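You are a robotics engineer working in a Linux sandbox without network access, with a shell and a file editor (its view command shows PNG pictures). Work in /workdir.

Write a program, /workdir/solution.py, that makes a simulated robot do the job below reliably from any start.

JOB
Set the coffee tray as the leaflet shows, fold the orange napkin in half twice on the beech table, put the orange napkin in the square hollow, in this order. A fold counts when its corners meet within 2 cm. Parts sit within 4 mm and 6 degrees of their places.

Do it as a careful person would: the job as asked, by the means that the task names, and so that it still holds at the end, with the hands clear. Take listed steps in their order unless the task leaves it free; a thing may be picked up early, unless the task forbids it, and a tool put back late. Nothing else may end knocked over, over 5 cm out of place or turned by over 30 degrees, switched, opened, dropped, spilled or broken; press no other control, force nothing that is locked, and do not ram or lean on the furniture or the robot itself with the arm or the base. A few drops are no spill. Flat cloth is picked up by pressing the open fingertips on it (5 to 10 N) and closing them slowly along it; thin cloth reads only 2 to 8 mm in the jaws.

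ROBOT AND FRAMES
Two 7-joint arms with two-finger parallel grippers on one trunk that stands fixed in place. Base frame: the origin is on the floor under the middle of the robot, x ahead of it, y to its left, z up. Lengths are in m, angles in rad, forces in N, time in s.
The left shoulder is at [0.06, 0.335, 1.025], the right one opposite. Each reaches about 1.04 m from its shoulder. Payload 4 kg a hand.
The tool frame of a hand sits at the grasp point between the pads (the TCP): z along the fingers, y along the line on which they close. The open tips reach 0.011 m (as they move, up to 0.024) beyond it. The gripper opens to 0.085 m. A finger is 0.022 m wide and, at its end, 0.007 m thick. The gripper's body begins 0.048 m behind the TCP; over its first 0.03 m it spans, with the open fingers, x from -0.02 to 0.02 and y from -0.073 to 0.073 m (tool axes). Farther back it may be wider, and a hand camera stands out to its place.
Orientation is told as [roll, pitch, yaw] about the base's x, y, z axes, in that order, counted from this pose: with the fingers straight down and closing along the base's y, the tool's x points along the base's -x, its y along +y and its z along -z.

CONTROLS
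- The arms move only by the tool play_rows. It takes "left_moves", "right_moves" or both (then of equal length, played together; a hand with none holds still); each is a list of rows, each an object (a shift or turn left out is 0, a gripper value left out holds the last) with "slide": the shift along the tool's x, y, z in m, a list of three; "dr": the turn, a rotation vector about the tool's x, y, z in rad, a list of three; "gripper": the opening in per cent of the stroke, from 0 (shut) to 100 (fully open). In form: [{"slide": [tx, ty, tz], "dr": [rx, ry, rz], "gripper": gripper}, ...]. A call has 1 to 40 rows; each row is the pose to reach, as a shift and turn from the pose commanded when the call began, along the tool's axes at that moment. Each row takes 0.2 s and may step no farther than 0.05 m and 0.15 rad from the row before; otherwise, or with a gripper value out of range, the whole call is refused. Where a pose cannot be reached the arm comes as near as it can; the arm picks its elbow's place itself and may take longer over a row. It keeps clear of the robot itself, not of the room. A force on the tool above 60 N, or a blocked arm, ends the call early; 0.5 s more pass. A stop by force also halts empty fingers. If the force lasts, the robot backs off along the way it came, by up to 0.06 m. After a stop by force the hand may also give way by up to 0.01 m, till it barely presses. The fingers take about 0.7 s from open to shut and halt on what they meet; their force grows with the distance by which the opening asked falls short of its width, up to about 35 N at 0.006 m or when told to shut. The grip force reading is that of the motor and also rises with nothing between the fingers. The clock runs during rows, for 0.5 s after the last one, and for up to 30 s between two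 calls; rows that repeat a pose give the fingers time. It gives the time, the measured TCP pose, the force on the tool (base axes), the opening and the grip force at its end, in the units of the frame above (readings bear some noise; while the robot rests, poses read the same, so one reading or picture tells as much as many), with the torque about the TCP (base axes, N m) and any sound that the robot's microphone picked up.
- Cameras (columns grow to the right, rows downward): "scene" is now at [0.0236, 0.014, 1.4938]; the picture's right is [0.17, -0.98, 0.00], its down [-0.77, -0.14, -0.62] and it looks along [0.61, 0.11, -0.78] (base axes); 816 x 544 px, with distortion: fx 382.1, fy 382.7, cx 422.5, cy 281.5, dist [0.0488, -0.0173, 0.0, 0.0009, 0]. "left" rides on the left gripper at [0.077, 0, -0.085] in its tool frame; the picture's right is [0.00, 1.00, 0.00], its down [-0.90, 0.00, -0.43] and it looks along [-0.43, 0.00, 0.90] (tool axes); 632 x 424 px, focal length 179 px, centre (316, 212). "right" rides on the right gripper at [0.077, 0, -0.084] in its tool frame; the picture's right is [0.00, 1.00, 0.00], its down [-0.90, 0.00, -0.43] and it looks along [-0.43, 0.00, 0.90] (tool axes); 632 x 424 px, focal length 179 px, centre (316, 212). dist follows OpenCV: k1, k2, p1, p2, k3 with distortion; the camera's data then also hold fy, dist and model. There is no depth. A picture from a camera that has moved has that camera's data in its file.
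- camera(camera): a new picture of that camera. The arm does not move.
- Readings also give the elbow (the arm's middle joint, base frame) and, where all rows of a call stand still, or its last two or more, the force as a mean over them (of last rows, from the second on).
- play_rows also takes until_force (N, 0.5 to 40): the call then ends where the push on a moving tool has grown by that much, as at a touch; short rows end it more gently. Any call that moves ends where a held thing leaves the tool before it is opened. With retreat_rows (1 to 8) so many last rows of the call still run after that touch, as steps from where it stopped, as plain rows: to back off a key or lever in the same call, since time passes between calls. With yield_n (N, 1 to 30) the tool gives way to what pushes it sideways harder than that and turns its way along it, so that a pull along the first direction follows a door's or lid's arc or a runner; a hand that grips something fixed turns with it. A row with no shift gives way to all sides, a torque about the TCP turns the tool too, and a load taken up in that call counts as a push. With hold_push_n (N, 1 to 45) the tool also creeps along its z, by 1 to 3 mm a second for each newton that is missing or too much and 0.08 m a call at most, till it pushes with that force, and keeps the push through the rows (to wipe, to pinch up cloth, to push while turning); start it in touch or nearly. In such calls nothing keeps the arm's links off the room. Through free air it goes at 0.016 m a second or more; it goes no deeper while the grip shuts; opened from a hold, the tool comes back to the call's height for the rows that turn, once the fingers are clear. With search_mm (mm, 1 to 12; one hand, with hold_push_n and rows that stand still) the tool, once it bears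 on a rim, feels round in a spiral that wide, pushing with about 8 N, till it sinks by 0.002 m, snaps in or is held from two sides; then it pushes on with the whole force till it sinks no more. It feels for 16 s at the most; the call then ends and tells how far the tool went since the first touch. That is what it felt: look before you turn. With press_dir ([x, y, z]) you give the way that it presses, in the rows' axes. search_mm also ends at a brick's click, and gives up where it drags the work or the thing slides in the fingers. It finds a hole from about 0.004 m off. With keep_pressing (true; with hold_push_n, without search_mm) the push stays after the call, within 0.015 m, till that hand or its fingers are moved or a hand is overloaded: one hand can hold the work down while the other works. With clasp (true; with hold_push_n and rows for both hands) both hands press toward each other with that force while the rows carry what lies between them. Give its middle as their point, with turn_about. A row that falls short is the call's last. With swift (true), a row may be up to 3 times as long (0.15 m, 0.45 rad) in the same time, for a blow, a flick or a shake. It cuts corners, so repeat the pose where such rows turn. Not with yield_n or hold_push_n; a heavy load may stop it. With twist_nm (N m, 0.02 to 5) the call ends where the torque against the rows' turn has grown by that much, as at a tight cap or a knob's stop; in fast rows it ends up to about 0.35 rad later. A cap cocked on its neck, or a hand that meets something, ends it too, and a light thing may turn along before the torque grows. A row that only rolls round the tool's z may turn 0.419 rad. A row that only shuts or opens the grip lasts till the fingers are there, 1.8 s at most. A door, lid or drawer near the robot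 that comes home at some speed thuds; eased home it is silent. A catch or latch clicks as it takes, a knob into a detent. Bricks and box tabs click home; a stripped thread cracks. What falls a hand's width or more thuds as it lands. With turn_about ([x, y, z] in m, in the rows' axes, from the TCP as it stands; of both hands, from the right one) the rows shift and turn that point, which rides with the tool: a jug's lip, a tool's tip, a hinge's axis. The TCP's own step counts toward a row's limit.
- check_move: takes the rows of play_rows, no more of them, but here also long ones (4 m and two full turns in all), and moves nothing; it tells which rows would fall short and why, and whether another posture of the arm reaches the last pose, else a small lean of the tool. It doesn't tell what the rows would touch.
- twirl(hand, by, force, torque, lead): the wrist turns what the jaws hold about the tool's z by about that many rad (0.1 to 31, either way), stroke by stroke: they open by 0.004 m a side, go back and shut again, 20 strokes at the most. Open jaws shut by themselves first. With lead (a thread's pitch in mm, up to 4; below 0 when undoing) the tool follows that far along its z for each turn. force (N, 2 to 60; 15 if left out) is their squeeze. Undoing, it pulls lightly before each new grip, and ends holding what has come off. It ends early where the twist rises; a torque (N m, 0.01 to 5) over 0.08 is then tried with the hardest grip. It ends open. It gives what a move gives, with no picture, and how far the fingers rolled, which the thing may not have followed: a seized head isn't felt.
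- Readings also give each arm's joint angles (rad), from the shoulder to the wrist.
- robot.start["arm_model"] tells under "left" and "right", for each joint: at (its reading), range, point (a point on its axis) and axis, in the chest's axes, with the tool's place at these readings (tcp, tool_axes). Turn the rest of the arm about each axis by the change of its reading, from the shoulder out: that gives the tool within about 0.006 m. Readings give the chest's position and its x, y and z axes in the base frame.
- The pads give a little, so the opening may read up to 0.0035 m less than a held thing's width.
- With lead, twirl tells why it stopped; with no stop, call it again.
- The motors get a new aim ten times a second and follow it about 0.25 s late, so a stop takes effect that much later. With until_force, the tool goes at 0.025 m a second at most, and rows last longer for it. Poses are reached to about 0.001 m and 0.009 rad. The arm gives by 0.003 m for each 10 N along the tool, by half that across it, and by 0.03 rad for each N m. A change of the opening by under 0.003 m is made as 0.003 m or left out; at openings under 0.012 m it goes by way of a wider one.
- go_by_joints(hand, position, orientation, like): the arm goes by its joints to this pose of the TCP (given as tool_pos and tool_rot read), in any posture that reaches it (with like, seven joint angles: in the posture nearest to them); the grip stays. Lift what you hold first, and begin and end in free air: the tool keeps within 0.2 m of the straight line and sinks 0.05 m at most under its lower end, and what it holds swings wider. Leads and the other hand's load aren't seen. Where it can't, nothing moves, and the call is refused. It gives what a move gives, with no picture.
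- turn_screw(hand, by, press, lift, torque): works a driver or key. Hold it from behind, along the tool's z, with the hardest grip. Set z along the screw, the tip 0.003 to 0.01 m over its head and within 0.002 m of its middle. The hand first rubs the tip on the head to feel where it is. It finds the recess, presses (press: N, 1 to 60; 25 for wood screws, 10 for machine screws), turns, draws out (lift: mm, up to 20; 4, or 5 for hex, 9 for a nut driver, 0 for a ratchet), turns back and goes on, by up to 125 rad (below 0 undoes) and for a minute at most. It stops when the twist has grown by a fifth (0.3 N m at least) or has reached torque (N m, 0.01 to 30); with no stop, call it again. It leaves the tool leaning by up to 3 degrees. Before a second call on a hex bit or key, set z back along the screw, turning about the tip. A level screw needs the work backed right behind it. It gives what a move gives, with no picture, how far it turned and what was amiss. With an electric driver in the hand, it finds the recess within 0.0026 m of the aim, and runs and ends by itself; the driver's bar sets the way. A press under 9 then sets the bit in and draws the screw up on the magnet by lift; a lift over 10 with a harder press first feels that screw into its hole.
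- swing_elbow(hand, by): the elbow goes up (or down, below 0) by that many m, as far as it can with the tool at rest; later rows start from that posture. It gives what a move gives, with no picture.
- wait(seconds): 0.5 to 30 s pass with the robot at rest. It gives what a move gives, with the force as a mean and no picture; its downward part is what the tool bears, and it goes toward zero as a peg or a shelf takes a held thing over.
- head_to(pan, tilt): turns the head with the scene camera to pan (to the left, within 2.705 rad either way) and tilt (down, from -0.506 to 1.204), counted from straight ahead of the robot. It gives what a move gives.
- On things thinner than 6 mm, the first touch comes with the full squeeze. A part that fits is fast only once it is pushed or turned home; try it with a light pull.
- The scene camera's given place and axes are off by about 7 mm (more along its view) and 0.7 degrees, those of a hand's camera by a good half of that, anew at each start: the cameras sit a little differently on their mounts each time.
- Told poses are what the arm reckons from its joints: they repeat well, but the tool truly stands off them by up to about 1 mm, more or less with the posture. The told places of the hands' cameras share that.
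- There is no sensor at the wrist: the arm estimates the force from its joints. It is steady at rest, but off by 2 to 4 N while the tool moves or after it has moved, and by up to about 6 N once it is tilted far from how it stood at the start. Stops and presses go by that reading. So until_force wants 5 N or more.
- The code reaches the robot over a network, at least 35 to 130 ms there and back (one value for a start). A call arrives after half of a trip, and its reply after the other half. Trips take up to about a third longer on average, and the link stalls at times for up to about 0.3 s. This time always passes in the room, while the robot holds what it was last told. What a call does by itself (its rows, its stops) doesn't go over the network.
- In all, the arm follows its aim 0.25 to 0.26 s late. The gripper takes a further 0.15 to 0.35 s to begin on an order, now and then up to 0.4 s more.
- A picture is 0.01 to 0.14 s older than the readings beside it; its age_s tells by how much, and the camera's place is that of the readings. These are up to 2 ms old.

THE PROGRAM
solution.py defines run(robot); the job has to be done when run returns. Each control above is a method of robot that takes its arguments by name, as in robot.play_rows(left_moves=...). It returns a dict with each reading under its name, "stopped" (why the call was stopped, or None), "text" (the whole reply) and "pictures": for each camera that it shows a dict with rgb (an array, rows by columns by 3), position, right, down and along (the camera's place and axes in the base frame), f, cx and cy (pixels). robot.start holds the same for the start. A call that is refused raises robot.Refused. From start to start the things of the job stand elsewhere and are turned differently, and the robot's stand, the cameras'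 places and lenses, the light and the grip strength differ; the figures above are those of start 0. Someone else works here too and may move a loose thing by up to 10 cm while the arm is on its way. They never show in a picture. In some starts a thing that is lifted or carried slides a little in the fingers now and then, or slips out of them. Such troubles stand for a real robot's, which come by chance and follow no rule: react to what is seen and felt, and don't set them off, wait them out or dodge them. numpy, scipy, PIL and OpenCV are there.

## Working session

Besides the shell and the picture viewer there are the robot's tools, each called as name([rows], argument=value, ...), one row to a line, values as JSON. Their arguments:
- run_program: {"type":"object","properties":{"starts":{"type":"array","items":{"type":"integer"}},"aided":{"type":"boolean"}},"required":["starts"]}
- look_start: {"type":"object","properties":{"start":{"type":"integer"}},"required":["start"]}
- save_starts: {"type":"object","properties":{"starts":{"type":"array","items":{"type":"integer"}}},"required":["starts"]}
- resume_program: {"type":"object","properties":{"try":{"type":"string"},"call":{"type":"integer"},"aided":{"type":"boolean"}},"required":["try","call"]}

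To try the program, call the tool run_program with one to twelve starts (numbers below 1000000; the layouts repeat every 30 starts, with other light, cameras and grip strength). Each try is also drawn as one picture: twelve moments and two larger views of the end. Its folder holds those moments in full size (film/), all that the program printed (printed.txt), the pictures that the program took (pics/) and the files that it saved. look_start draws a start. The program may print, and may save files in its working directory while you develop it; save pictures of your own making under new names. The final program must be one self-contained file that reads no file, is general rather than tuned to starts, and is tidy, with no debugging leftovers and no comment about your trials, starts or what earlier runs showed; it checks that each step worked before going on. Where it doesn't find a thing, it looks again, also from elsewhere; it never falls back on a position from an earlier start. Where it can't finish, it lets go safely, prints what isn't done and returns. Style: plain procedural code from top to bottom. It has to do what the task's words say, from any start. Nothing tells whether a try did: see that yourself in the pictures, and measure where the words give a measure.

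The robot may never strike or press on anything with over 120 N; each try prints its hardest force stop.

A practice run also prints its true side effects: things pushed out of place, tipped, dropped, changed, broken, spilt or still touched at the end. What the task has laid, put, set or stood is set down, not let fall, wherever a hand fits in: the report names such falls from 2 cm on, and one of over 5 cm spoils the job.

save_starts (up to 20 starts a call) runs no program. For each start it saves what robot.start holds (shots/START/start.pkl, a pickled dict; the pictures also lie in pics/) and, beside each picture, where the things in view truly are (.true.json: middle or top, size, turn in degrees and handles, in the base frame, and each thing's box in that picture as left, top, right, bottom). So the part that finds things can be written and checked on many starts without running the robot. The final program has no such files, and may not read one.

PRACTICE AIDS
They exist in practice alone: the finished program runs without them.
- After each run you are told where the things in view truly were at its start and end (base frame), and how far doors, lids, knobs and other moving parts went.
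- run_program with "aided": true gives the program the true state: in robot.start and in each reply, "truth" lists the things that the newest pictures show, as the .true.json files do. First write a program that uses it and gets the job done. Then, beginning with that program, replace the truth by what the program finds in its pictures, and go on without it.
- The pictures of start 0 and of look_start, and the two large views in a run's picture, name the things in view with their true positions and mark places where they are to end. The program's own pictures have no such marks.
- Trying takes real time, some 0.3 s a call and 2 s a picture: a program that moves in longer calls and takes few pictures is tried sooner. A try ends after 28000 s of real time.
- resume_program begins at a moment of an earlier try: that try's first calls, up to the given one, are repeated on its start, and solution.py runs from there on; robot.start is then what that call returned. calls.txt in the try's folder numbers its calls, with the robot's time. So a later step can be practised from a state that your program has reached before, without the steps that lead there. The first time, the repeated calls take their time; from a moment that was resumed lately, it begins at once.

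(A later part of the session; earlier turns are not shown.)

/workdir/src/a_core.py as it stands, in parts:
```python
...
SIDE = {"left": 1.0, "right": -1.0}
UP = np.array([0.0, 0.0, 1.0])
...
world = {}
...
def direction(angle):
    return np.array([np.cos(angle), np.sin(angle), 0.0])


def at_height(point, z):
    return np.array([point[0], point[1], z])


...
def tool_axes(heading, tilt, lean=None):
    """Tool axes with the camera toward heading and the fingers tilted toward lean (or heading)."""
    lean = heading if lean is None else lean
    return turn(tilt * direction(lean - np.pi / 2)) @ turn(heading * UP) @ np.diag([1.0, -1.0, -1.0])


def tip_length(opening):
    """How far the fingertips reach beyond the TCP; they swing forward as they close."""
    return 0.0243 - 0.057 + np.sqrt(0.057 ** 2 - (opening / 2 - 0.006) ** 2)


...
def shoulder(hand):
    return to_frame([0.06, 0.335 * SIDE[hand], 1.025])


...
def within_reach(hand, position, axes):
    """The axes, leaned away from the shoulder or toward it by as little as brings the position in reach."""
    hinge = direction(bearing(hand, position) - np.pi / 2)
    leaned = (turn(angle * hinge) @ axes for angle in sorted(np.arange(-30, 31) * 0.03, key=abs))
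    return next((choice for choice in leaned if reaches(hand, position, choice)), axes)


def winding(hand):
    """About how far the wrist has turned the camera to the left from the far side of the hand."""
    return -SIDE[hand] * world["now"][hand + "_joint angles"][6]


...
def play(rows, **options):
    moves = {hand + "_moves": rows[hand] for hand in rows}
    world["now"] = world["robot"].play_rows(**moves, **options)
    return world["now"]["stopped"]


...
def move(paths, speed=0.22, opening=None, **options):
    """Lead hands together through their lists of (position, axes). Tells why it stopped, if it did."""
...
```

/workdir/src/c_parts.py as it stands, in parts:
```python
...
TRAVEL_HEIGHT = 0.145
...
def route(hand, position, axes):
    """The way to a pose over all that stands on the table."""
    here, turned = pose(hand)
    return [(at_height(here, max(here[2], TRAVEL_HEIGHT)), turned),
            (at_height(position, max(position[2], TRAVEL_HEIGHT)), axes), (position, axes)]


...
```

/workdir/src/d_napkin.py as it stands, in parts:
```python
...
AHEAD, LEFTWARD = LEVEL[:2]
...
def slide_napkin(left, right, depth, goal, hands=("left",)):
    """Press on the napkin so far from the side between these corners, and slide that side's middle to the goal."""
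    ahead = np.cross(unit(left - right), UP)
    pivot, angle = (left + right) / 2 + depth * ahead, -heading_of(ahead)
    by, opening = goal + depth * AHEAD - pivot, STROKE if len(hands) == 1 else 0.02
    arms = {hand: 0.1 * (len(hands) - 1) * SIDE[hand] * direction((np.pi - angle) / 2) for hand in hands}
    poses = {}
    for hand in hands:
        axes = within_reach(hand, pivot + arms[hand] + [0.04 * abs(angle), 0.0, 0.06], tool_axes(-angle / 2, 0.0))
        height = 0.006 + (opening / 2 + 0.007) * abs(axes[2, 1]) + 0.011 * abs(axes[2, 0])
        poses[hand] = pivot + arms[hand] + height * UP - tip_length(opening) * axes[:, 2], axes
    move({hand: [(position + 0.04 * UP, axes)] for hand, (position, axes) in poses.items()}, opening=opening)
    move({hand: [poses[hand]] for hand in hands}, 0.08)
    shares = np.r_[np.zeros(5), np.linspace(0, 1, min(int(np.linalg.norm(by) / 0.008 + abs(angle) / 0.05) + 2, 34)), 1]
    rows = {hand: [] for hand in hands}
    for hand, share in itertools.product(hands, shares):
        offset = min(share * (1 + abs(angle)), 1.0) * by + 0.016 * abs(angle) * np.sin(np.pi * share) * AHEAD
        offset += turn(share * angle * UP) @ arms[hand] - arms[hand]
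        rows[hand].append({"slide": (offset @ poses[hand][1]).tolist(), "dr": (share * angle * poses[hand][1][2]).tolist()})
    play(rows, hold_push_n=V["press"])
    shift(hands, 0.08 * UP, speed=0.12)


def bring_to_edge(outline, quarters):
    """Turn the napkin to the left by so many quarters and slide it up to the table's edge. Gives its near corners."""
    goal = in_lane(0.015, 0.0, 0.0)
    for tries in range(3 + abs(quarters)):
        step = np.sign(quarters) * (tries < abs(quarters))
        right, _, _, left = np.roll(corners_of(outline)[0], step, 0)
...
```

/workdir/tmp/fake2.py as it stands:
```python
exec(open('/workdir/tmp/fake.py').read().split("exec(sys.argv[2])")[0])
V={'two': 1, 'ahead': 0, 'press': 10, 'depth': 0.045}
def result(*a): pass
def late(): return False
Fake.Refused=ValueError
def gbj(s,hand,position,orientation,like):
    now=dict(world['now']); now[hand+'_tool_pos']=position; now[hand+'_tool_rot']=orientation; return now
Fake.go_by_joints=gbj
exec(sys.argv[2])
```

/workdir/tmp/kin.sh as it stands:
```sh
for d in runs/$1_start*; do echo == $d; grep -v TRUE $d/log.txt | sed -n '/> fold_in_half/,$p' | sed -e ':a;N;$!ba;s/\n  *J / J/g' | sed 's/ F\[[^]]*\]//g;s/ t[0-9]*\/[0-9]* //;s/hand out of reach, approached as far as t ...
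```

```bash
cd /workdir && sh tmp/kin.sh 037 | grep -v '^ *<\|^ *>\|go_by\|RESULT' | grep '==\|\] \[\|L10 \|L8 \|L7 \[-5' | sed 's/ R([^)]*)//g; s/ w[0-9.]*//g; s/\.[0-9]\([],]\)\(.*J\)/\1\2/g' | cut -c1-170 | grep -v "L2[0-9] \[1[45][0-9]"
```

```text
== runs/037_start0
   #3 L20 [93, 71.0, 69.9] R20 [228.4, -73.8, 74.8]  J[0.4, 0.8, 0.3, 1.5, -0.3, 0.9, -0.8] [0.7, 1.0, 0.4, 1.0, -0.4, 0.8, 0.5]
   #4 L3 [94, 70.7, 30.0] R3 [227.6, -75.1, 33.8]  J[0.4, 0.8, 0.3, 1.6, -0.3, 0.8, -0.8] [0.7, 1.1, 0.3, 1.0, -0.4, 0.7, 0.5]
   #5 L40 [206, 71.4, 31.0] R40 [56.0, -74.8, 34.2]  J[0.2, 1.0, -0.1, 1.0, 0.1, 1.1, 0.5] [1.2, 1.2, 1.0, 1.1, -0.6, 1.2, -1.3]
   #6 L4 [205, 71.0, 110.0] R4 [57.5, -75.2, 115.0]  J[0.2, 1.0, -0.1, 1.0, 0.1, 1.2, 0.5] [1.2, 1.1, 1.0, 1.0, -0.5, 1.4, -1.3]
   #17 L7 [-55, 113.7, -5.1]  J[-1.6, 2.0, -0.8, 2.2, -0.8, 0.1, 1.4]
   #18 L8 [-16, 111.2, 24.7]  J[-1.7, 2.2, -1.0, 2.3, -0.6, -0.3, 1.2]
   #19 L10 [-24, 114.8, 6.7]  J[-1.7, 2.2, -0.9, 2.3, -0.5, -0.2, 1.2]
  #20 L34 [218, 114.4, 154.0] R34 [217.0, -110.8, 150.1]  J[-0.6, 1.5, -1.7, 1.0, -2.3, -1.3, 1.2] [0.3, 1.1, -0.6, 0.6, 0.5, 1.4, 0.9]
  #21 L4 [288, 116.6, 66.4] R4 [284.5, -112.3, 65.0]  J[-0.4, 1.6, -1.7, 0.7, -2.2, -1.4, 1.5] [0.3, 1.3, -0.6, 0.5, 0.6, 1.2, 1.0]
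  #22 L2 [288, 115.1, 66.7] R2 [284.4, -112.2, 65.1]  J[-0.4, 1.6, -1.7, 0.7, -2.2, -1.4, 1.5] [0.3, 1.3, -0.6, 0.5, 0.6, 1.2, 1.0]
  #23 L2 [317, 116.1, 72.9] R2 [313.2, -113.3, 68.7]  J[-0.3, 1.6, -1.7, 0.4, -2.2, -1.4, 1.6] [0.3, 1.3, -0.6, 0.5, 0.6, 1.1, 1.0]
  #24 L40 [318, 116.1, 118.2] MISS8 R40 [312.7, -112.9, 115.6] MISS6 left : row 35 (row 35: joint 5, 7 at its end; short by 0.001 m and 0.105 rad) J[-0.3, 1.4, -0.9, 0.4,
 #26 L17 [149, 198.7, 216.5] R17 [149.8, -197.3, 215.4]  J[-0.1, 0.7, 0.1, 1.2, -0.4, 1.4, 1.9] [-0.1, 0.9, -0.9, 1.1, 0.4, 1.2, 1.0]
   #27 L20 [234, 71.4, 70.4] R20 [95.4, -70.2, 70.1]  J[0.4, 1.0, 0.4, 1.0, -0.4, 1.1, 0.8] [0.6, 1.0, -0.1, 1.0, 0.1, 1.2, -1.5]
   #28 L3 [234, 70.4, 31.6] R3 [93.9, -70.7, 30.1]  J[0.4, 1.1, 0.4, 1.0, -0.4, 1.1, 0.8] [0.6, 1.1, -0.1, 1.0, 0.1, 1.1, -1.5]
   #29 L40 [124, 88.5, 31.7] MISS41 R40 [217.2, -90.1, 30.3] MISS24 right : row 33 (row 33: joint 4 at its end; short by 0.005 m and 0.052 rad) J[0.6, 1.0, 0.7, 1.5, -0.7
   #30 L4 [124, 88.3, 91.6] MISS20 R4 [215.0, -91.2, 68.5] MISS42 right : row 3 (row 3: joint 4 at its end; short by 0.02 m and 0.0 rad) J[0.7, 0.9, 0.8, 1.4, -0.6, 1.1, 
  #31 L21 [124, 88.3, 118.1] MISS150 R21 [213.5, -92.8, 97.7] MISS170 right : row 1 (row 1: joint 4 at its end; short by 0.01 m and 0.0 rad) J[0.7, 0.8, 0.8, 1.4, -0.6, 1
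  #32 L21 [124, 87.6, 144.9] MISS135 R21 [212.4, -93.9, 121.6] MISS153 right : row 2 (row 2: joint 4 at its end; short by 0.024 m and 0.0 rad) J[0.7, 0.8, 0.8, 1.4, -0.6,
   #43 L7 [-55, 138.4, -3.8]  J[-1.6, 1.9, -0.8, 2.2, -0.8, 0.2, 1.3]
   #44 L8 [-16, 135.9, 24.4]  J[-1.7, 2.1, -1.0, 2.3, -0.8, -0.2, 1.4]
   #45 L10 [-25, 138.2, 6.2]  J[-1.7, 2.1, -0.9, 2.3, -0.7, -0.1, 1.4]
  #46 L34 [217, 139.9, 156.7] R34 [217.8, -135.1, 149.3]  J[-0.7, 1.5, -1.7, 1.0, -2.3, -1.4, 1.3] [0.3, 1.1, -0.6, 0.7, 0.5, 1.3, 0.9]
  #47 L16 [20, 137.0, 31.1] R16 [21.9, -135.0, 32.5]  J[-1.3, 1.8, -1.3, 2.2, -1.2, -0.5, 0.9] [1.7, 1.2, 1.1, 2.1, 0.7, -0.5, -0.4]
   #48 L2 [20, 136.6, 33.6] R2 [21.9, -134.8, 35.2]  J[-1.3, 1.8, -1.3, 2.2, -1.2, -0.5, 0.9] [1.7, 1.2, 1.1, 2.2, 0.7, -0.5, -0.4]
   #49 L4 [-18, 167.8, 57.6] R4 [-25.6, -139.6, 66.6]  J[-1.5, 1.7, -1.3, 2.3, -1.4, -0.4, 1.1] [1.7, 1.0, 0.9, 2.3, 0.1, -0.3, 0.3]
   #50 L7 [30, 229.9, 189.9] R7 [26.5, -207.9, 193.4]  J[-1.1, 1.1, -1.6, 1.8, -2.2, -1.1, 1.0] [0.6, 0.4, 0.0, 1.7, 0.1, 0.8, 1.0]
   #67 L7 [-55, 67.7, -4.6]  J[-1.6, 2.2, -0.9, 2.3, -0.3, -0.1, 1.0]
   #68 L8 [-16, 65.6, 24.6]  J[-1.5, 2.1, -0.9, 2.4, 0.3, -0.4, 0.4]
   #69 L10 [-25, 67.8, 5.9]  J[-1.5, 2.2, -0.9, 2.3, 0.3, -0.3, 0.4]
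  #70 L34 [219, 69.9, 152.6] R34 [216.5, -62.9, 144.6]  J[-0.3, 1.0, -0.4, 1.1, -0.5, 1.1, -1.2] [0.4, 1.2, -0.5, 0.4, 0.5, 1.4, 0.9]
  #71 L16 [24, 67.2, 29.9] R16 [27.7, -62.8, 31.9]  J[-1.1, 1.6, -1.1, 2.3, -0.3, -0.4, -0.1] [1.7, 1.2, 1.0, 1.9, 1.0, -0.3, -0.7]
   #72 L2 [24, 66.7, 32.9] R2 [27.7, -64.0, 33.8]  J[-1.1, 1.6, -1.1, 2.3, -0.3, -0.4, -0.1] [1.7, 1.2, 1.0, 1.9, 1.0, -0.3, -0.7]
   #73 L4 [-14, 97.8, 56.7] R4 [-18.9, -68.3, 65.7]  J[-1.2, 1.5, -1.1, 2.4, -0.4, -0.4, -0.1] [1.6, 1.0, 0.8, 2.0, -0.7, -0.1, 1.1]
   #74 L7 [33, 160.2, 189.5] R7 [32.7, -137.0, 193.0]  J[-0.3, 0.4, -0.2, 1.9, -0.5, 0.8, -1.1] [1.2, 0.6, 0.8, 1.5, -0.5, 1.0, 1.3]
   #85 L7 [-54, 65.9, -4.4]  J[-1.6, 2.1, -0.8, 2.3, 0.1, -0.2, 0.6]
   #86 L8 [-17, 65.9, 24.7]  J[-1.5, 2.2, -0.9, 2.4, 0.3, -0.4, 0.4]
   #87 L10 [-25, 69.0, 5.3]  J[-1.5, 2.2, -0.9, 2.3, 0.3, -0.3, 0.4]
  #88 L13 [90, 69.0, 181.7] R13 [93.5, -64.2, 181.4]  J[-0.9, 0.9, -1.1, 2.1, -0.9, 0.1, -0.2] [0.9, 0.6, 0.0, 1.7, 1.0, 0.5, -0.1]
  #89 L26 [88, -231.7, 41.3] R26 [91.6, -365.0, 40.3]  J[-0.2, 1.6, -1.3, 1.9, -0.5, -0.8, -0.5] [0.8, 0.9, 0.8, 2.3, 0.6, -0.8, 0.5]
   #90 L2 [87, -231.7, 44.3] R2 [91.4, -365.1, 43.8]  J[-0.2, 1.6, -1.3, 1.9, -0.5, -0.8, -0.5] [0.8, 0.9, 0.8, 2.3, 0.6, -0.8, 0.5]
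   #91 L4 [51, -201.0, 69.8] R4 [47.8, -370.2, 78.0]  J[-0.2, 1.5, -1.3, 2.1, -0.5, -0.9, -0.5] [0.8, 0.8, 0.9, 2.4, 0.7, -0.8, 0.6]
   #92 L6 [98, -138.5, 201.2] R6 [98.4, -438.0, 203.7]  J[-0.2, 1.1, -1.4, 1.4, -2.0, -1.1, 0.4] [0.6, 0.6, 1.0, 1.7, 2.5, -1.0, -1.0]
== runs/037_start10
   #3 L20 [94, 70.8, 69.8] R20 [226.1, -78.3, 72.8]  J[0.2, 0.8, 0.3, 1.6, -0.3, 0.8, -0.6] [0.8, 1.1, 0.4, 1.0, -0.6, 0.6, 0.5]
   #4 L3 [94, 70.6, 29.5] R3 [225.0, -76.9, 34.4]  J[0.2, 0.8, 0.3, 1.6, -0.3, 0.7, -0.6] [0.8, 1.1, 0.4, 1.0, -0.6, 0.5, 0.5]
   #5 L40 [206, 71.7, 30.4] R40 [53.9, -77.0, 34.8]  J[0.0, 1.0, -0.1, 1.1, 0.1, 1.0, 0.7] [1.2, 1.5, 1.2, 0.4, -0.6, 1.6, -1.6]
   #6 L4 [205, 72.1, 110.0] R4 [53.9, -76.5, 114.5]  J[0.0, 0.9, -0.1, 1.0, 0.1, 1.2, 0.7] [1.1, 1.4, 1.1, 0.3, -0.6, 1.8, -1.6]
   #17 L7 [-55, 113.7, -5.1]  J[-1.6, 1.7, -0.7, 2.1, -0.7, 0.5, 1.2]
   #18 L8 [-15, 110.8, 24.1]  J[-1.6, 1.8, -0.9, 2.1, -0.8, 0.3, 1.2]
   #19 L10 [-24, 113.9, 5.8]  J[-1.7, 1.8, -0.8, 2.1, -0.7, 0.3, 1.2]
  #20 L34 [217, 116.1, 157.3] R34 [215.0, -109.1, 151.4]  J[-0.4, 1.0, -0.0, 0.9, -0.7, 1.4, -1.0] [0.5, 1.2, -0.5, 0.4, 0.5, 1.3, 0.9]
  #21 L4 [287, 114.9, 63.6] R4 [282.6, -111.0, 63.9]  J[-0.3, 1.4, -0.0, 0.4, -0.7, 1.5, -1.1] [0.5, 1.3, -0.5, 0.5, 0.5, 1.0, 0.9]
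  #22 L2 [287, 115.0, 63.7] R2 [282.6, -111.3, 62.9]  J[-0.3, 1.4, -0.0, 0.4, -0.7, 1.5, -1.1] [0.5, 1.3, -0.5, 0.5, 0.5, 1.0, 0.9]
  #23 L2 [315, 115.1, 71.1] R2 [311.0, -112.5, 69.3]  J[-0.3, 1.4, -0.0, 0.4, -0.8, 1.5, -1.0] [0.4, 1.3, -0.5, 0.5, 0.5, 0.9, 0.9]
  #24 L3 [315, 115.2, 131.2] R3 [310.3, -112.3, 128.7]  J[-0.3, 1.3, -0.0, 0.3, -0.7, 1.6, -1.1] [0.4, 1.2, -0.5, 0.5, 0.5, 1.0, 0.9]
   #26 L19 [236, 71.5, 70.4] R19 [92.2, -72.3, 72.3]  J[0.0, 1.0, 0.0, 1.0, 0.0, 1.1, 0.7] [0.8, 1.1, -0.0, 0.9, 0.0, 1.0, -1.6]
   #27 L3 [234, 70.9, 30.3] R3 [92.2, -73.7, 33.6]  J[0.0, 1.1, 0.0, 1.0, 0.0, 1.1, 0.7] [0.8, 1.1, -0.0, 0.9, 0.0, 1.0, -1.6]
   #28 L40 [170, 101.0, 30.5] MISS88 R40 [189.3, -102.1, 33.6] MISS49 right : row 25 (row 25: joint 4 at its end; short by 0.004 m and 0.035 rad) J[0.1, 0.9, 0.2, 1.3, -0
   #29 L4 [171, 100.8, 91.1] MISS19 R4 [187.2, -103.1, 82.5] MISS31 right : row 3 (row 3: joint 4 at its end; short by 0.011 m and 0.0 rad) J[0.1, 0.8, 0.2, 1.3, -0.2, 1.
  #30 L18 [171, 100.8, 144.5] MISS124 R18 [185.8, -105.3, 113.4] MISS143 right : row 2 (row 2: joint 4 at its end; short by 0.032 m and 0.0 rad) J[0.1, 0.8, 0.2, 1.2, -0.
  #31 L17 [171, 100.7, 145.1] MISS123 R17 [184.0, -106.3, 134.1] MISS127 right : row 1 (row 1: joint 4 at its end; short by 0.011 m and 0.0 rad) J[0.1, 0.8, 0.2, 1.2, -0.
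  #32 L17 [150, 198.6, 216.9] R17 [149.8, -197.0, 216.9]  J[-0.5, 0.8, -0.3, 1.0, -0.1, 1.4, 1.8] [0.4, 0.8, -0.1, 0.9, -0.2, 1.2, 1.2]
   #42 L7 [-55, 137.6, -3.9]  J[-1.6, 1.6, -0.6, 2.0, -0.7, 0.6, 1.2]
   #43 L8 [-15, 136.0, 23.8]  J[-1.6, 1.7, -0.8, 2.1, -0.8, 0.4, 1.3]
   #44 L10 [-24, 138.5, 5.4]  J[-1.6, 1.7, -0.8, 2.1, -0.8, 0.4, 1.3]
  #45 L34 [217, 141.1, 156.4] R34 [215.5, -135.0, 150.2]  J[-0.4, 1.1, 0.0, 0.9, -0.8, 1.5, -1.0] [0.5, 1.2, -0.5, 0.5, 0.5, 1.3, 0.9]
  #46 L16 [20, 137.0, 32.0] R16 [22.8, -134.5, 30.8]  J[-1.0, 1.1, -0.3, 2.1, -1.3, 0.8, 0.9] [1.7, 1.2, 1.0, 1.9, 1.2, -0.2, -1.0]
   #47 L2 [21, 136.9, 34.4] R2 [22.2, -134.3, 34.3]  J[-1.0, 1.1, -0.3, 2.1, -1.3, 0.8, 0.9] [1.7, 1.2, 1.0, 1.9, 1.2, -0.1, -1.0]
   #48 L4 [-11, 159.0, 51.6] MISS12 R4 [-11.6, -136.3, 52.5] MISS19 right : row 3 (row 3: the armould meet the robot's body; short by 0.006 m and 0.0 rad) J[-1.0, 1.0, -0
   #49 L7 [36, 221.4, 185.9] R7 [40.4, -205.1, 180.4]  J[-0.2, 0.5, 0.4, 1.7, -0.7, 1.1, -0.5] [1.2, 0.7, 0.8, 1.4, -0.5, 1.0, 1.3]
   #65 L7 [-55, 66.9, -3.4]  J[-1.6, 1.8, -0.7, 2.2, -0.8, 0.3, 1.4]
   #66 L8 [-16, 65.9, 23.7]  J[-1.7, 2.0, -1.0, 2.2, -0.9, 0.0, 1.4]
   #67 L10 [-24, 68.3, 4.8]  J[-1.7, 2.0, -0.9, 2.2, -0.8, 0.1, 1.4]
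  #68 L34 [217, 69.8, 150.3] R34 [214.5, -64.7, 144.2]  J[-0.7, 1.4, -1.6, 1.0, -2.4, -1.4, 1.4] [0.6, 1.2, -0.5, 0.5, 0.5, 1.2, 0.8]
  #69 L16 [26, 68.6, 31.7] R16 [26.0, -62.8, 32.4]  J[-1.4, 1.6, -1.2, 2.2, -1.5, -0.3, 1.2] [1.4, 1.0, 0.4, 1.6, 1.2, 0.4, -0.7]
   #70 L2 [26, 68.7, 35.3] R2 [26.2, -63.3, 35.2]  J[-1.4, 1.6, -1.2, 2.2, -1.5, -0.3, 1.2] [1.4, 1.0, 0.4, 1.6, 1.2, 0.4, -0.7]
   #71 L4 [-12, 99.0, 57.7] R4 [-21.2, -67.8, 66.1]  J[-1.5, 1.6, -1.3, 2.2, -1.8, -0.4, 1.5] [1.5, 0.9, 0.4, 1.7, 1.2, 0.4, -0.7]
   #72 L7 [35, 162.4, 190.4] R7 [30.5, -135.6, 193.5]  J[-1.2, 1.0, -1.5, 1.7, -2.4, -1.1, 1.2] [0.6, 0.8, -0.5, 1.2, 0.5, 1.1, 0.4]
   #84 L7 [-55, 67.2, -4.3]  J[-1.6, 1.8, -0.7, 2.2, -0.8, 0.3, 1.4]
   #85 L8 [-16, 65.6, 24.0]  J[-1.7, 2.0, -0.9, 2.2, -0.9, 0.0, 1.4]
   #86 L10 [-25, 68.6, 6.1]  J[-1.7, 2.0, -0.9, 2.2, -0.8, 0.1, 1.4]
  #87 L12 [90, 68.0, 181.0] R12 [93.7, -64.0, 180.4]  J[-1.2, 1.4, -1.6, 2.0, -2.1, -0.6, 1.3] [0.9, 0.8, -0.2, 1.4, 1.0, 0.7, -0.0]
  #88 L26 [88, -230.8, 39.6] R26 [89.8, -364.4, 40.9]  J[0.1, 1.0, -0.3, 2.1, -2.6, 0.7, 1.1] [1.1, 1.0, 0.9, 2.2, 0.6, -0.6, 0.3]
   #89 L2 [88, -230.8, 42.4] R2 [90.0, -364.6, 43.4]  J[0.1, 1.0, -0.3, 2.1, -2.6, 0.7, 1.1] [1.1, 1.0, 0.9, 2.2, 0.6, -0.6, 0.3]
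   #90 L4 [52, -200.1, 68.4] R4 [46.3, -369.4, 78.1]  J[0.0, 0.9, -0.3, 2.2, -2.5, 0.8, 1.1] [1.2, 0.8, 0.9, 2.3, 0.6, -0.6, 0.3]
   #91 L6 [98, -137.3, 199.6] R6 [95.9, -437.9, 203.5]  J[-0.4, 0.8, -1.2, 1.6, -2.4, -0.9, 0.7] [-0.2, 0.6, -0.7, 1.6, 0.5, 0.9, 1.0]
== runs/037_start19
   #3 L20 [94, 71.3, 70.4] R20 [230.5, -74.0, 74.0]  J[0.5, 0.8, 0.3, 1.5, -0.3, 0.9, -0.9] [0.5, 1.0, 0.1, 1.0, -0.0, 0.9, 0.3]
   #4 L3 [93, 70.3, 29.7] R3 [229.2, -73.0, 33.8]  J[0.5, 0.9, 0.3, 1.5, -0.3, 0.8, -0.9] [0.5, 1.1, 0.1, 1.0, -0.1, 0.8, 0.4]
   #5 L40 [206, 71.2, 31.0] R40 [58.0, -73.2, 33.7]  J[0.2, 1.1, -0.1, 1.0, 0.1, 1.1, 0.4] [1.1, 1.0, 0.6, 1.2, -0.3, 1.0, -1.3]
   #6 L4 [205, 71.1, 110.2] R4 [57.6, -73.1, 113.8]  J[0.2, 1.0, -0.1, 0.9, 0.1, 1.3, 0.5] [1.1, 0.9, 0.7, 1.2, -0.3, 1.2, -1.3]
   #17 L7 [-55, 113.5, -5.0]  J[-1.6, 2.2, -0.8, 2.3, -0.2, -0.2, 0.9]
   #18 L8 [-16, 111.7, 24.5]  J[-1.4, 2.1, -0.9, 2.4, 0.3, -0.4, 0.4]
   #19 L10 [-24, 115.0, 5.8]  J[-1.5, 2.2, -0.9, 2.3, 0.4, -0.3, 0.4]
  #20 L34 [218, 115.0, 156.5] R34 [216.9, -108.1, 149.4]  J[-0.3, 1.0, -0.4, 1.1, -0.5, 1.1, -1.2] [0.2, 1.1, -0.7, 0.7, 0.6, 1.3, 0.9]
  #21 L4 [287, 115.2, 64.8] R4 [286.4, -110.2, 65.8]  J[-0.2, 1.3, -0.3, 0.7, -0.5, 1.2, -1.2] [0.3, 1.3, -0.7, 0.5, 0.6, 1.2, 1.0]
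  #22 L2 [287, 115.3, 64.7] R2 [286.3, -110.2, 65.6]  J[-0.2, 1.3, -0.3, 0.7, -0.5, 1.2, -1.2] [0.3, 1.3, -0.7, 0.5, 0.6, 1.2, 1.0]
  #23 L2 [317, 116.8, 71.3] R2 [315.2, -110.2, 67.6]  J[-0.2, 1.4, -0.3, 0.4, -0.5, 1.4, -1.3] [0.3, 1.3, -0.7, 0.4, 0.6, 1.2, 1.1]
  #24 L3 [318, 116.9, 131.1] R3 [314.9, -110.2, 128.1]  J[-0.2, 1.3, -0.3, 0.4, -0.5, 1.4, -1.4] [0.3, 1.3, -0.7, 0.3, 0.6, 1.4, 1.1]
   #26 L20 [234, 71.1, 71.9] R20 [94.4, -70.4, 71.2]  J[0.1, 1.0, -0.3, 0.9, 0.3, 1.1, 0.3] [0.5, 0.9, -0.1, 1.1, 0.1, 1.1, -1.4]
   #27 L3 [234, 72.0, 32.1] R3 [94.5, -70.9, 29.6]  J[0.1, 1.1, -0.3, 1.0, 0.3, 1.0, 0.3] [0.5, 1.0, -0.1, 1.2, 0.1, 1.0, -1.4]
   #28 L40 [87, 72.8, 32.1] R40 [230.3, -69.0, 29.2]  J[0.4, 0.8, 0.1, 1.5, 0.0, 0.8, -1.2] [0.5, 1.5, -0.3, 0.0, 0.3, 1.6, 0.3]
   #29 L4 [86, 73.0, 92.3] MISS20 R4 [228.7, -69.9, 69.5] MISS40 right : row 3 (row 3: joint 4 at its end; short by 0.02 m and 0.0 rad) J[0.5, 0.8, 0.1, 1.5, 0.0, 0.9, -1
  #30 L23 [87, 72.7, 118.9] MISS172 R23 [226.2, -70.8, 96.0] MISS190 right : row 1 (row 1: joint 4 at its end; short by 0.01 m and 0.0 rad) J[0.5, 0.7, 0.1, 1.4, 0.0, 1.0
  #31 L23 [86, 73.0, 144.7] MISS158 R23 [225.3, -71.8, 121.2] MISS174 right : row 2 (row 2: joint 4 at its end; short by 0.025 m and 0.0 rad) J[0.5, 0.7, 0.1, 1.4, 0.0, 1
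   #42 L7 [-55, 138.3, -4.2]  J[-1.7, 2.1, -0.9, 2.3, -0.8, -0.1, 1.4]
   #43 L8 [-15, 136.5, 24.4]  J[-1.5, 2.2, -1.0, 2.3, -0.0, -0.3, 0.7]
   #44 L10 [-24, 140.0, 6.2]  J[-1.6, 2.2, -0.9, 2.3, 0.0, -0.2, 0.7]
  #45 L34 [217, 140.4, 155.5] R34 [217.4, -134.4, 150.2]  J[-0.3, 1.0, -0.2, 1.1, -0.6, 1.2, -1.1] [0.2, 1.0, -0.7, 0.8, 0.6, 1.3, 0.9]
  #46 L16 [21, 139.4, 31.0] R16 [22.1, -136.0, 32.3]  J[-1.2, 1.7, -1.2, 2.3, -0.7, -0.4, 0.3] [1.6, 1.2, 1.1, 2.3, 0.5, -0.6, -0.1]
   #47 L2 [21, 139.3, 33.7] R2 [21.9, -136.3, 34.6]  J[-1.2, 1.7, -1.2, 2.3, -0.7, -0.4, 0.3] [1.6, 1.2, 1.1, 2.3, 0.5, -0.6, -0.1]
   #48 L4 [-17, 170.2, 56.7] R4 [-25.1, -140.9, 66.4]  J[-1.3, 1.6, -1.2, 2.4, -0.7, -0.4, 0.3] [1.7, 1.1, 1.1, 2.4, 0.5, -0.6, -0.1]
   #49 L7 [31, 233.1, 191.4] R7 [27.3, -209.7, 193.2]  J[-0.2, 0.4, 0.0, 1.9, -0.6, 0.9, -0.9] [0.1, 0.5, -0.5, 1.7, 0.4, 0.8, 0.8]
   #65 L7 [-55, 67.0, -4.2]  J[-1.4, 2.2, -0.8, 2.3, 0.6, -0.4, 0.1]
   #66 L8 [-16, 65.1, 23.9]  J[-1.2, 2.1, -0.8, 2.4, 0.7, -0.7, -0.0]
   #67 L10 [-25, 68.9, 5.2]  J[-1.2, 2.1, -0.7, 2.4, 0.8, -0.7, -0.1]
  #68 L35 [218, 68.8, 150.0] R35 [216.7, -63.0, 143.3]  J[-0.2, 1.0, -0.4, 1.1, -0.5, 1.0, -1.3] [0.3, 1.1, -0.6, 0.6, 0.5, 1.4, 0.9]
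  #69 L16 [25, 68.7, 31.0] R16 [29.0, -65.0, 33.1]  J[-0.9, 1.6, -1.1, 2.3, -0.2, -0.6, -0.3] [1.7, 1.2, 1.1, 2.1, 0.8, -0.4, -0.5]
   #70 L2 [25, 68.8, 34.2] R2 [27.9, -65.6, 35.1]  J[-0.9, 1.6, -1.1, 2.3, -0.2, -0.6, -0.3] [1.7, 1.2, 1.1, 2.1, 0.8, -0.4, -0.5]
   #71 L4 [-13, 99.2, 57.3] R4 [-19.0, -70.3, 66.5]  J[-1.0, 1.5, -1.1, 2.5, -0.2, -0.6, -0.3] [1.7, 1.0, 0.9, 2.2, 0.0, -0.2, 0.4]
   #72 L7 [35, 161.1, 190.9] R7 [34.2, -139.6, 192.5]  J[-0.2, 0.4, -0.2, 1.9, -0.5, 0.7, -1.2] [0.6, 0.5, 0.1, 1.6, 0.0, 0.8, 1.0]
   #83 L7 [-55, 65.8, -4.5]  J[-1.4, 2.2, -0.8, 2.3, 0.6, -0.4, 0.1]
   #84 L8 [-17, 66.3, 23.9]  J[-1.2, 2.1, -0.8, 2.4, 0.6, -0.7, 0.0]
   #85 L10 [-25, 69.4, 5.4]  J[-1.2, 2.1, -0.7, 2.4, 0.8, -0.7, -0.1]
  #86 L13 [90, 68.8, 180.7] R13 [94.2, -63.9, 180.3]  J[-0.8, 1.0, -1.2, 2.1, -0.4, -0.0, -0.7] [0.8, 0.6, 0.0, 1.8, 1.2, 0.4, -0.2]
  #87 L26 [89, -231.8, 42.5] R26 [91.6, -364.9, 38.7]  J[0.0, 1.4, -1.1, 1.8, -0.4, -0.7, -0.8] [0.6, 0.9, 0.8, 2.3, 0.7, -0.9, 0.6]
   #88 L2 [89, -232.1, 44.6] R2 [91.5, -365.2, 41.5]  J[0.0, 1.4, -1.1, 1.8, -0.4, -0.7, -0.8] [0.6, 0.9, 0.8, 2.3, 0.7, -0.9, 0.6]
   #89 L4 [53, -200.9, 70.0] R4 [48.0, -369.5, 76.6]  J[-0.0, 1.3, -1.1, 2.0, -0.4, -0.8, -0.8] [0.6, 0.8, 0.9, 2.5, 0.7, -0.9, 0.7]
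   #90 L6 [99, -138.8, 202.1] R6 [98.8, -439.0, 202.3]  J[0.7, 0.7, 0.4, 1.4, -0.6, 0.9, -1.7] [0.6, 0.6, 1.1, 1.7, 2.4, -1.1, -0.8]
```

```bash
cd /workdir && python3 - <<'E'
p='/workdir/src/a_core.py'; s=open(p).read()
s=s.replace('''    return -SIDE[hand] * world["now"][hand + "_joint angles"][6]''','''    return -SIDE[hand] * sum(world["now"][hand + "_joint angles"][4::2])''')
open(p,'w').write(s)
p='/workdir/src/c_parts.py'; s=open(p).read()
s=s.replace('''    return [(at_height(here, max(here[2], TRAVEL_HEIGHT)), turned),
''','''    above = at_height(here, max(here[2], TRAVEL_HEIGHT))
    return [(above, within_reach(hand, above, turned)),
''')
open(p,'w').write(s)
p='/workdir/src/d_napkin.py'; s=open(p).read()
a=s.index('    arms = {hand: 0.1 * (len(hands) - 1)'); b=s.index('    play(rows, hold_push_n=V["press"])')
s=s[:a]+'''    shares = np.r_[np.zeros(5), np.linspace(0, 1, min(int(np.linalg.norm(by) / 0.008 + abs(angle) / 0.05) + 2, 34)), 1]
    poses, rows = {}, {}
    for hand in hands:
        arm = 0.1 * (len(hands) - 1) * SIDE[hand]
        way = [pivot + min(share * (1 + abs(angle)), 1.0) * by + 0.016 * abs(angle) * np.sin(np.pi * share) * AHEAD
               + arm * direction(np.pi / 2 + (share - 0.5) * angle) for share in shares]
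        farthest = max(way, key=lambda spot: np.linalg.norm(spot - shoulder(hand)))
        axes = within_reach(hand, farthest + 0.08 * UP, tool_axes(-angle / 2, 0.0))
        height = 0.006 + (opening / 2 + 0.007) * abs(axes[2, 1]) + 0.011 * abs(axes[2, 0])
        poses[hand] = way[0] + height * UP - tip_length(opening) * axes[:, 2], axes
        rows[hand] = [{"slide": ((spot - way[0]) @ axes).tolist(), "dr": [0.0, 0.0, -share * angle]}
                      for spot, share in zip(way, shares)]
    move({hand: [(position + 0.04 * UP, axes)] for hand, (position, axes) in poses.items()}, opening=opening)
    move({hand: [poses[hand]] for hand in hands}, 0.08)
'''+s[b:]
s=s.replace("STROKE if len(hands) == 1 else 0.02","STROKE if len(hands) == 1 else 0.014")
open(p,'w').write(s)
E
python3 tmp/fake2.py 036_start5 "
o=at(94); W=[view_at(run,92),view_at(run,94)]; look=lambda h:W[h=='right']; VERB=1
bring_to_edge(o,1)
" | head -8 && ./mk.sh src/x7.py
```

```text
    l [229  67  46] h-0.8 z[0. 0.]  r [ 86 -73  49] h-0.8 z[0.13 0.08] 
    l [229  67   6] h-0.8 z[0. 0.]  r [ 86 -73   9] h-0.8 z[0.13 0.08] 
    l [90 60  6] h0.8 z[0. 0.]  r [233 -79   9] h0.8 z[0.13 0.08] 
    l [90 60 86] h0.8 z[0. 0.]  r [233 -79  89] h0.8 z[0.13 0.08] 
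    l [150 181 194] h-1.6 z[-0.   -0.34]  r [ 150 -199  194] h1.6 z[-0.    0.34] 
1853 solution.py
```

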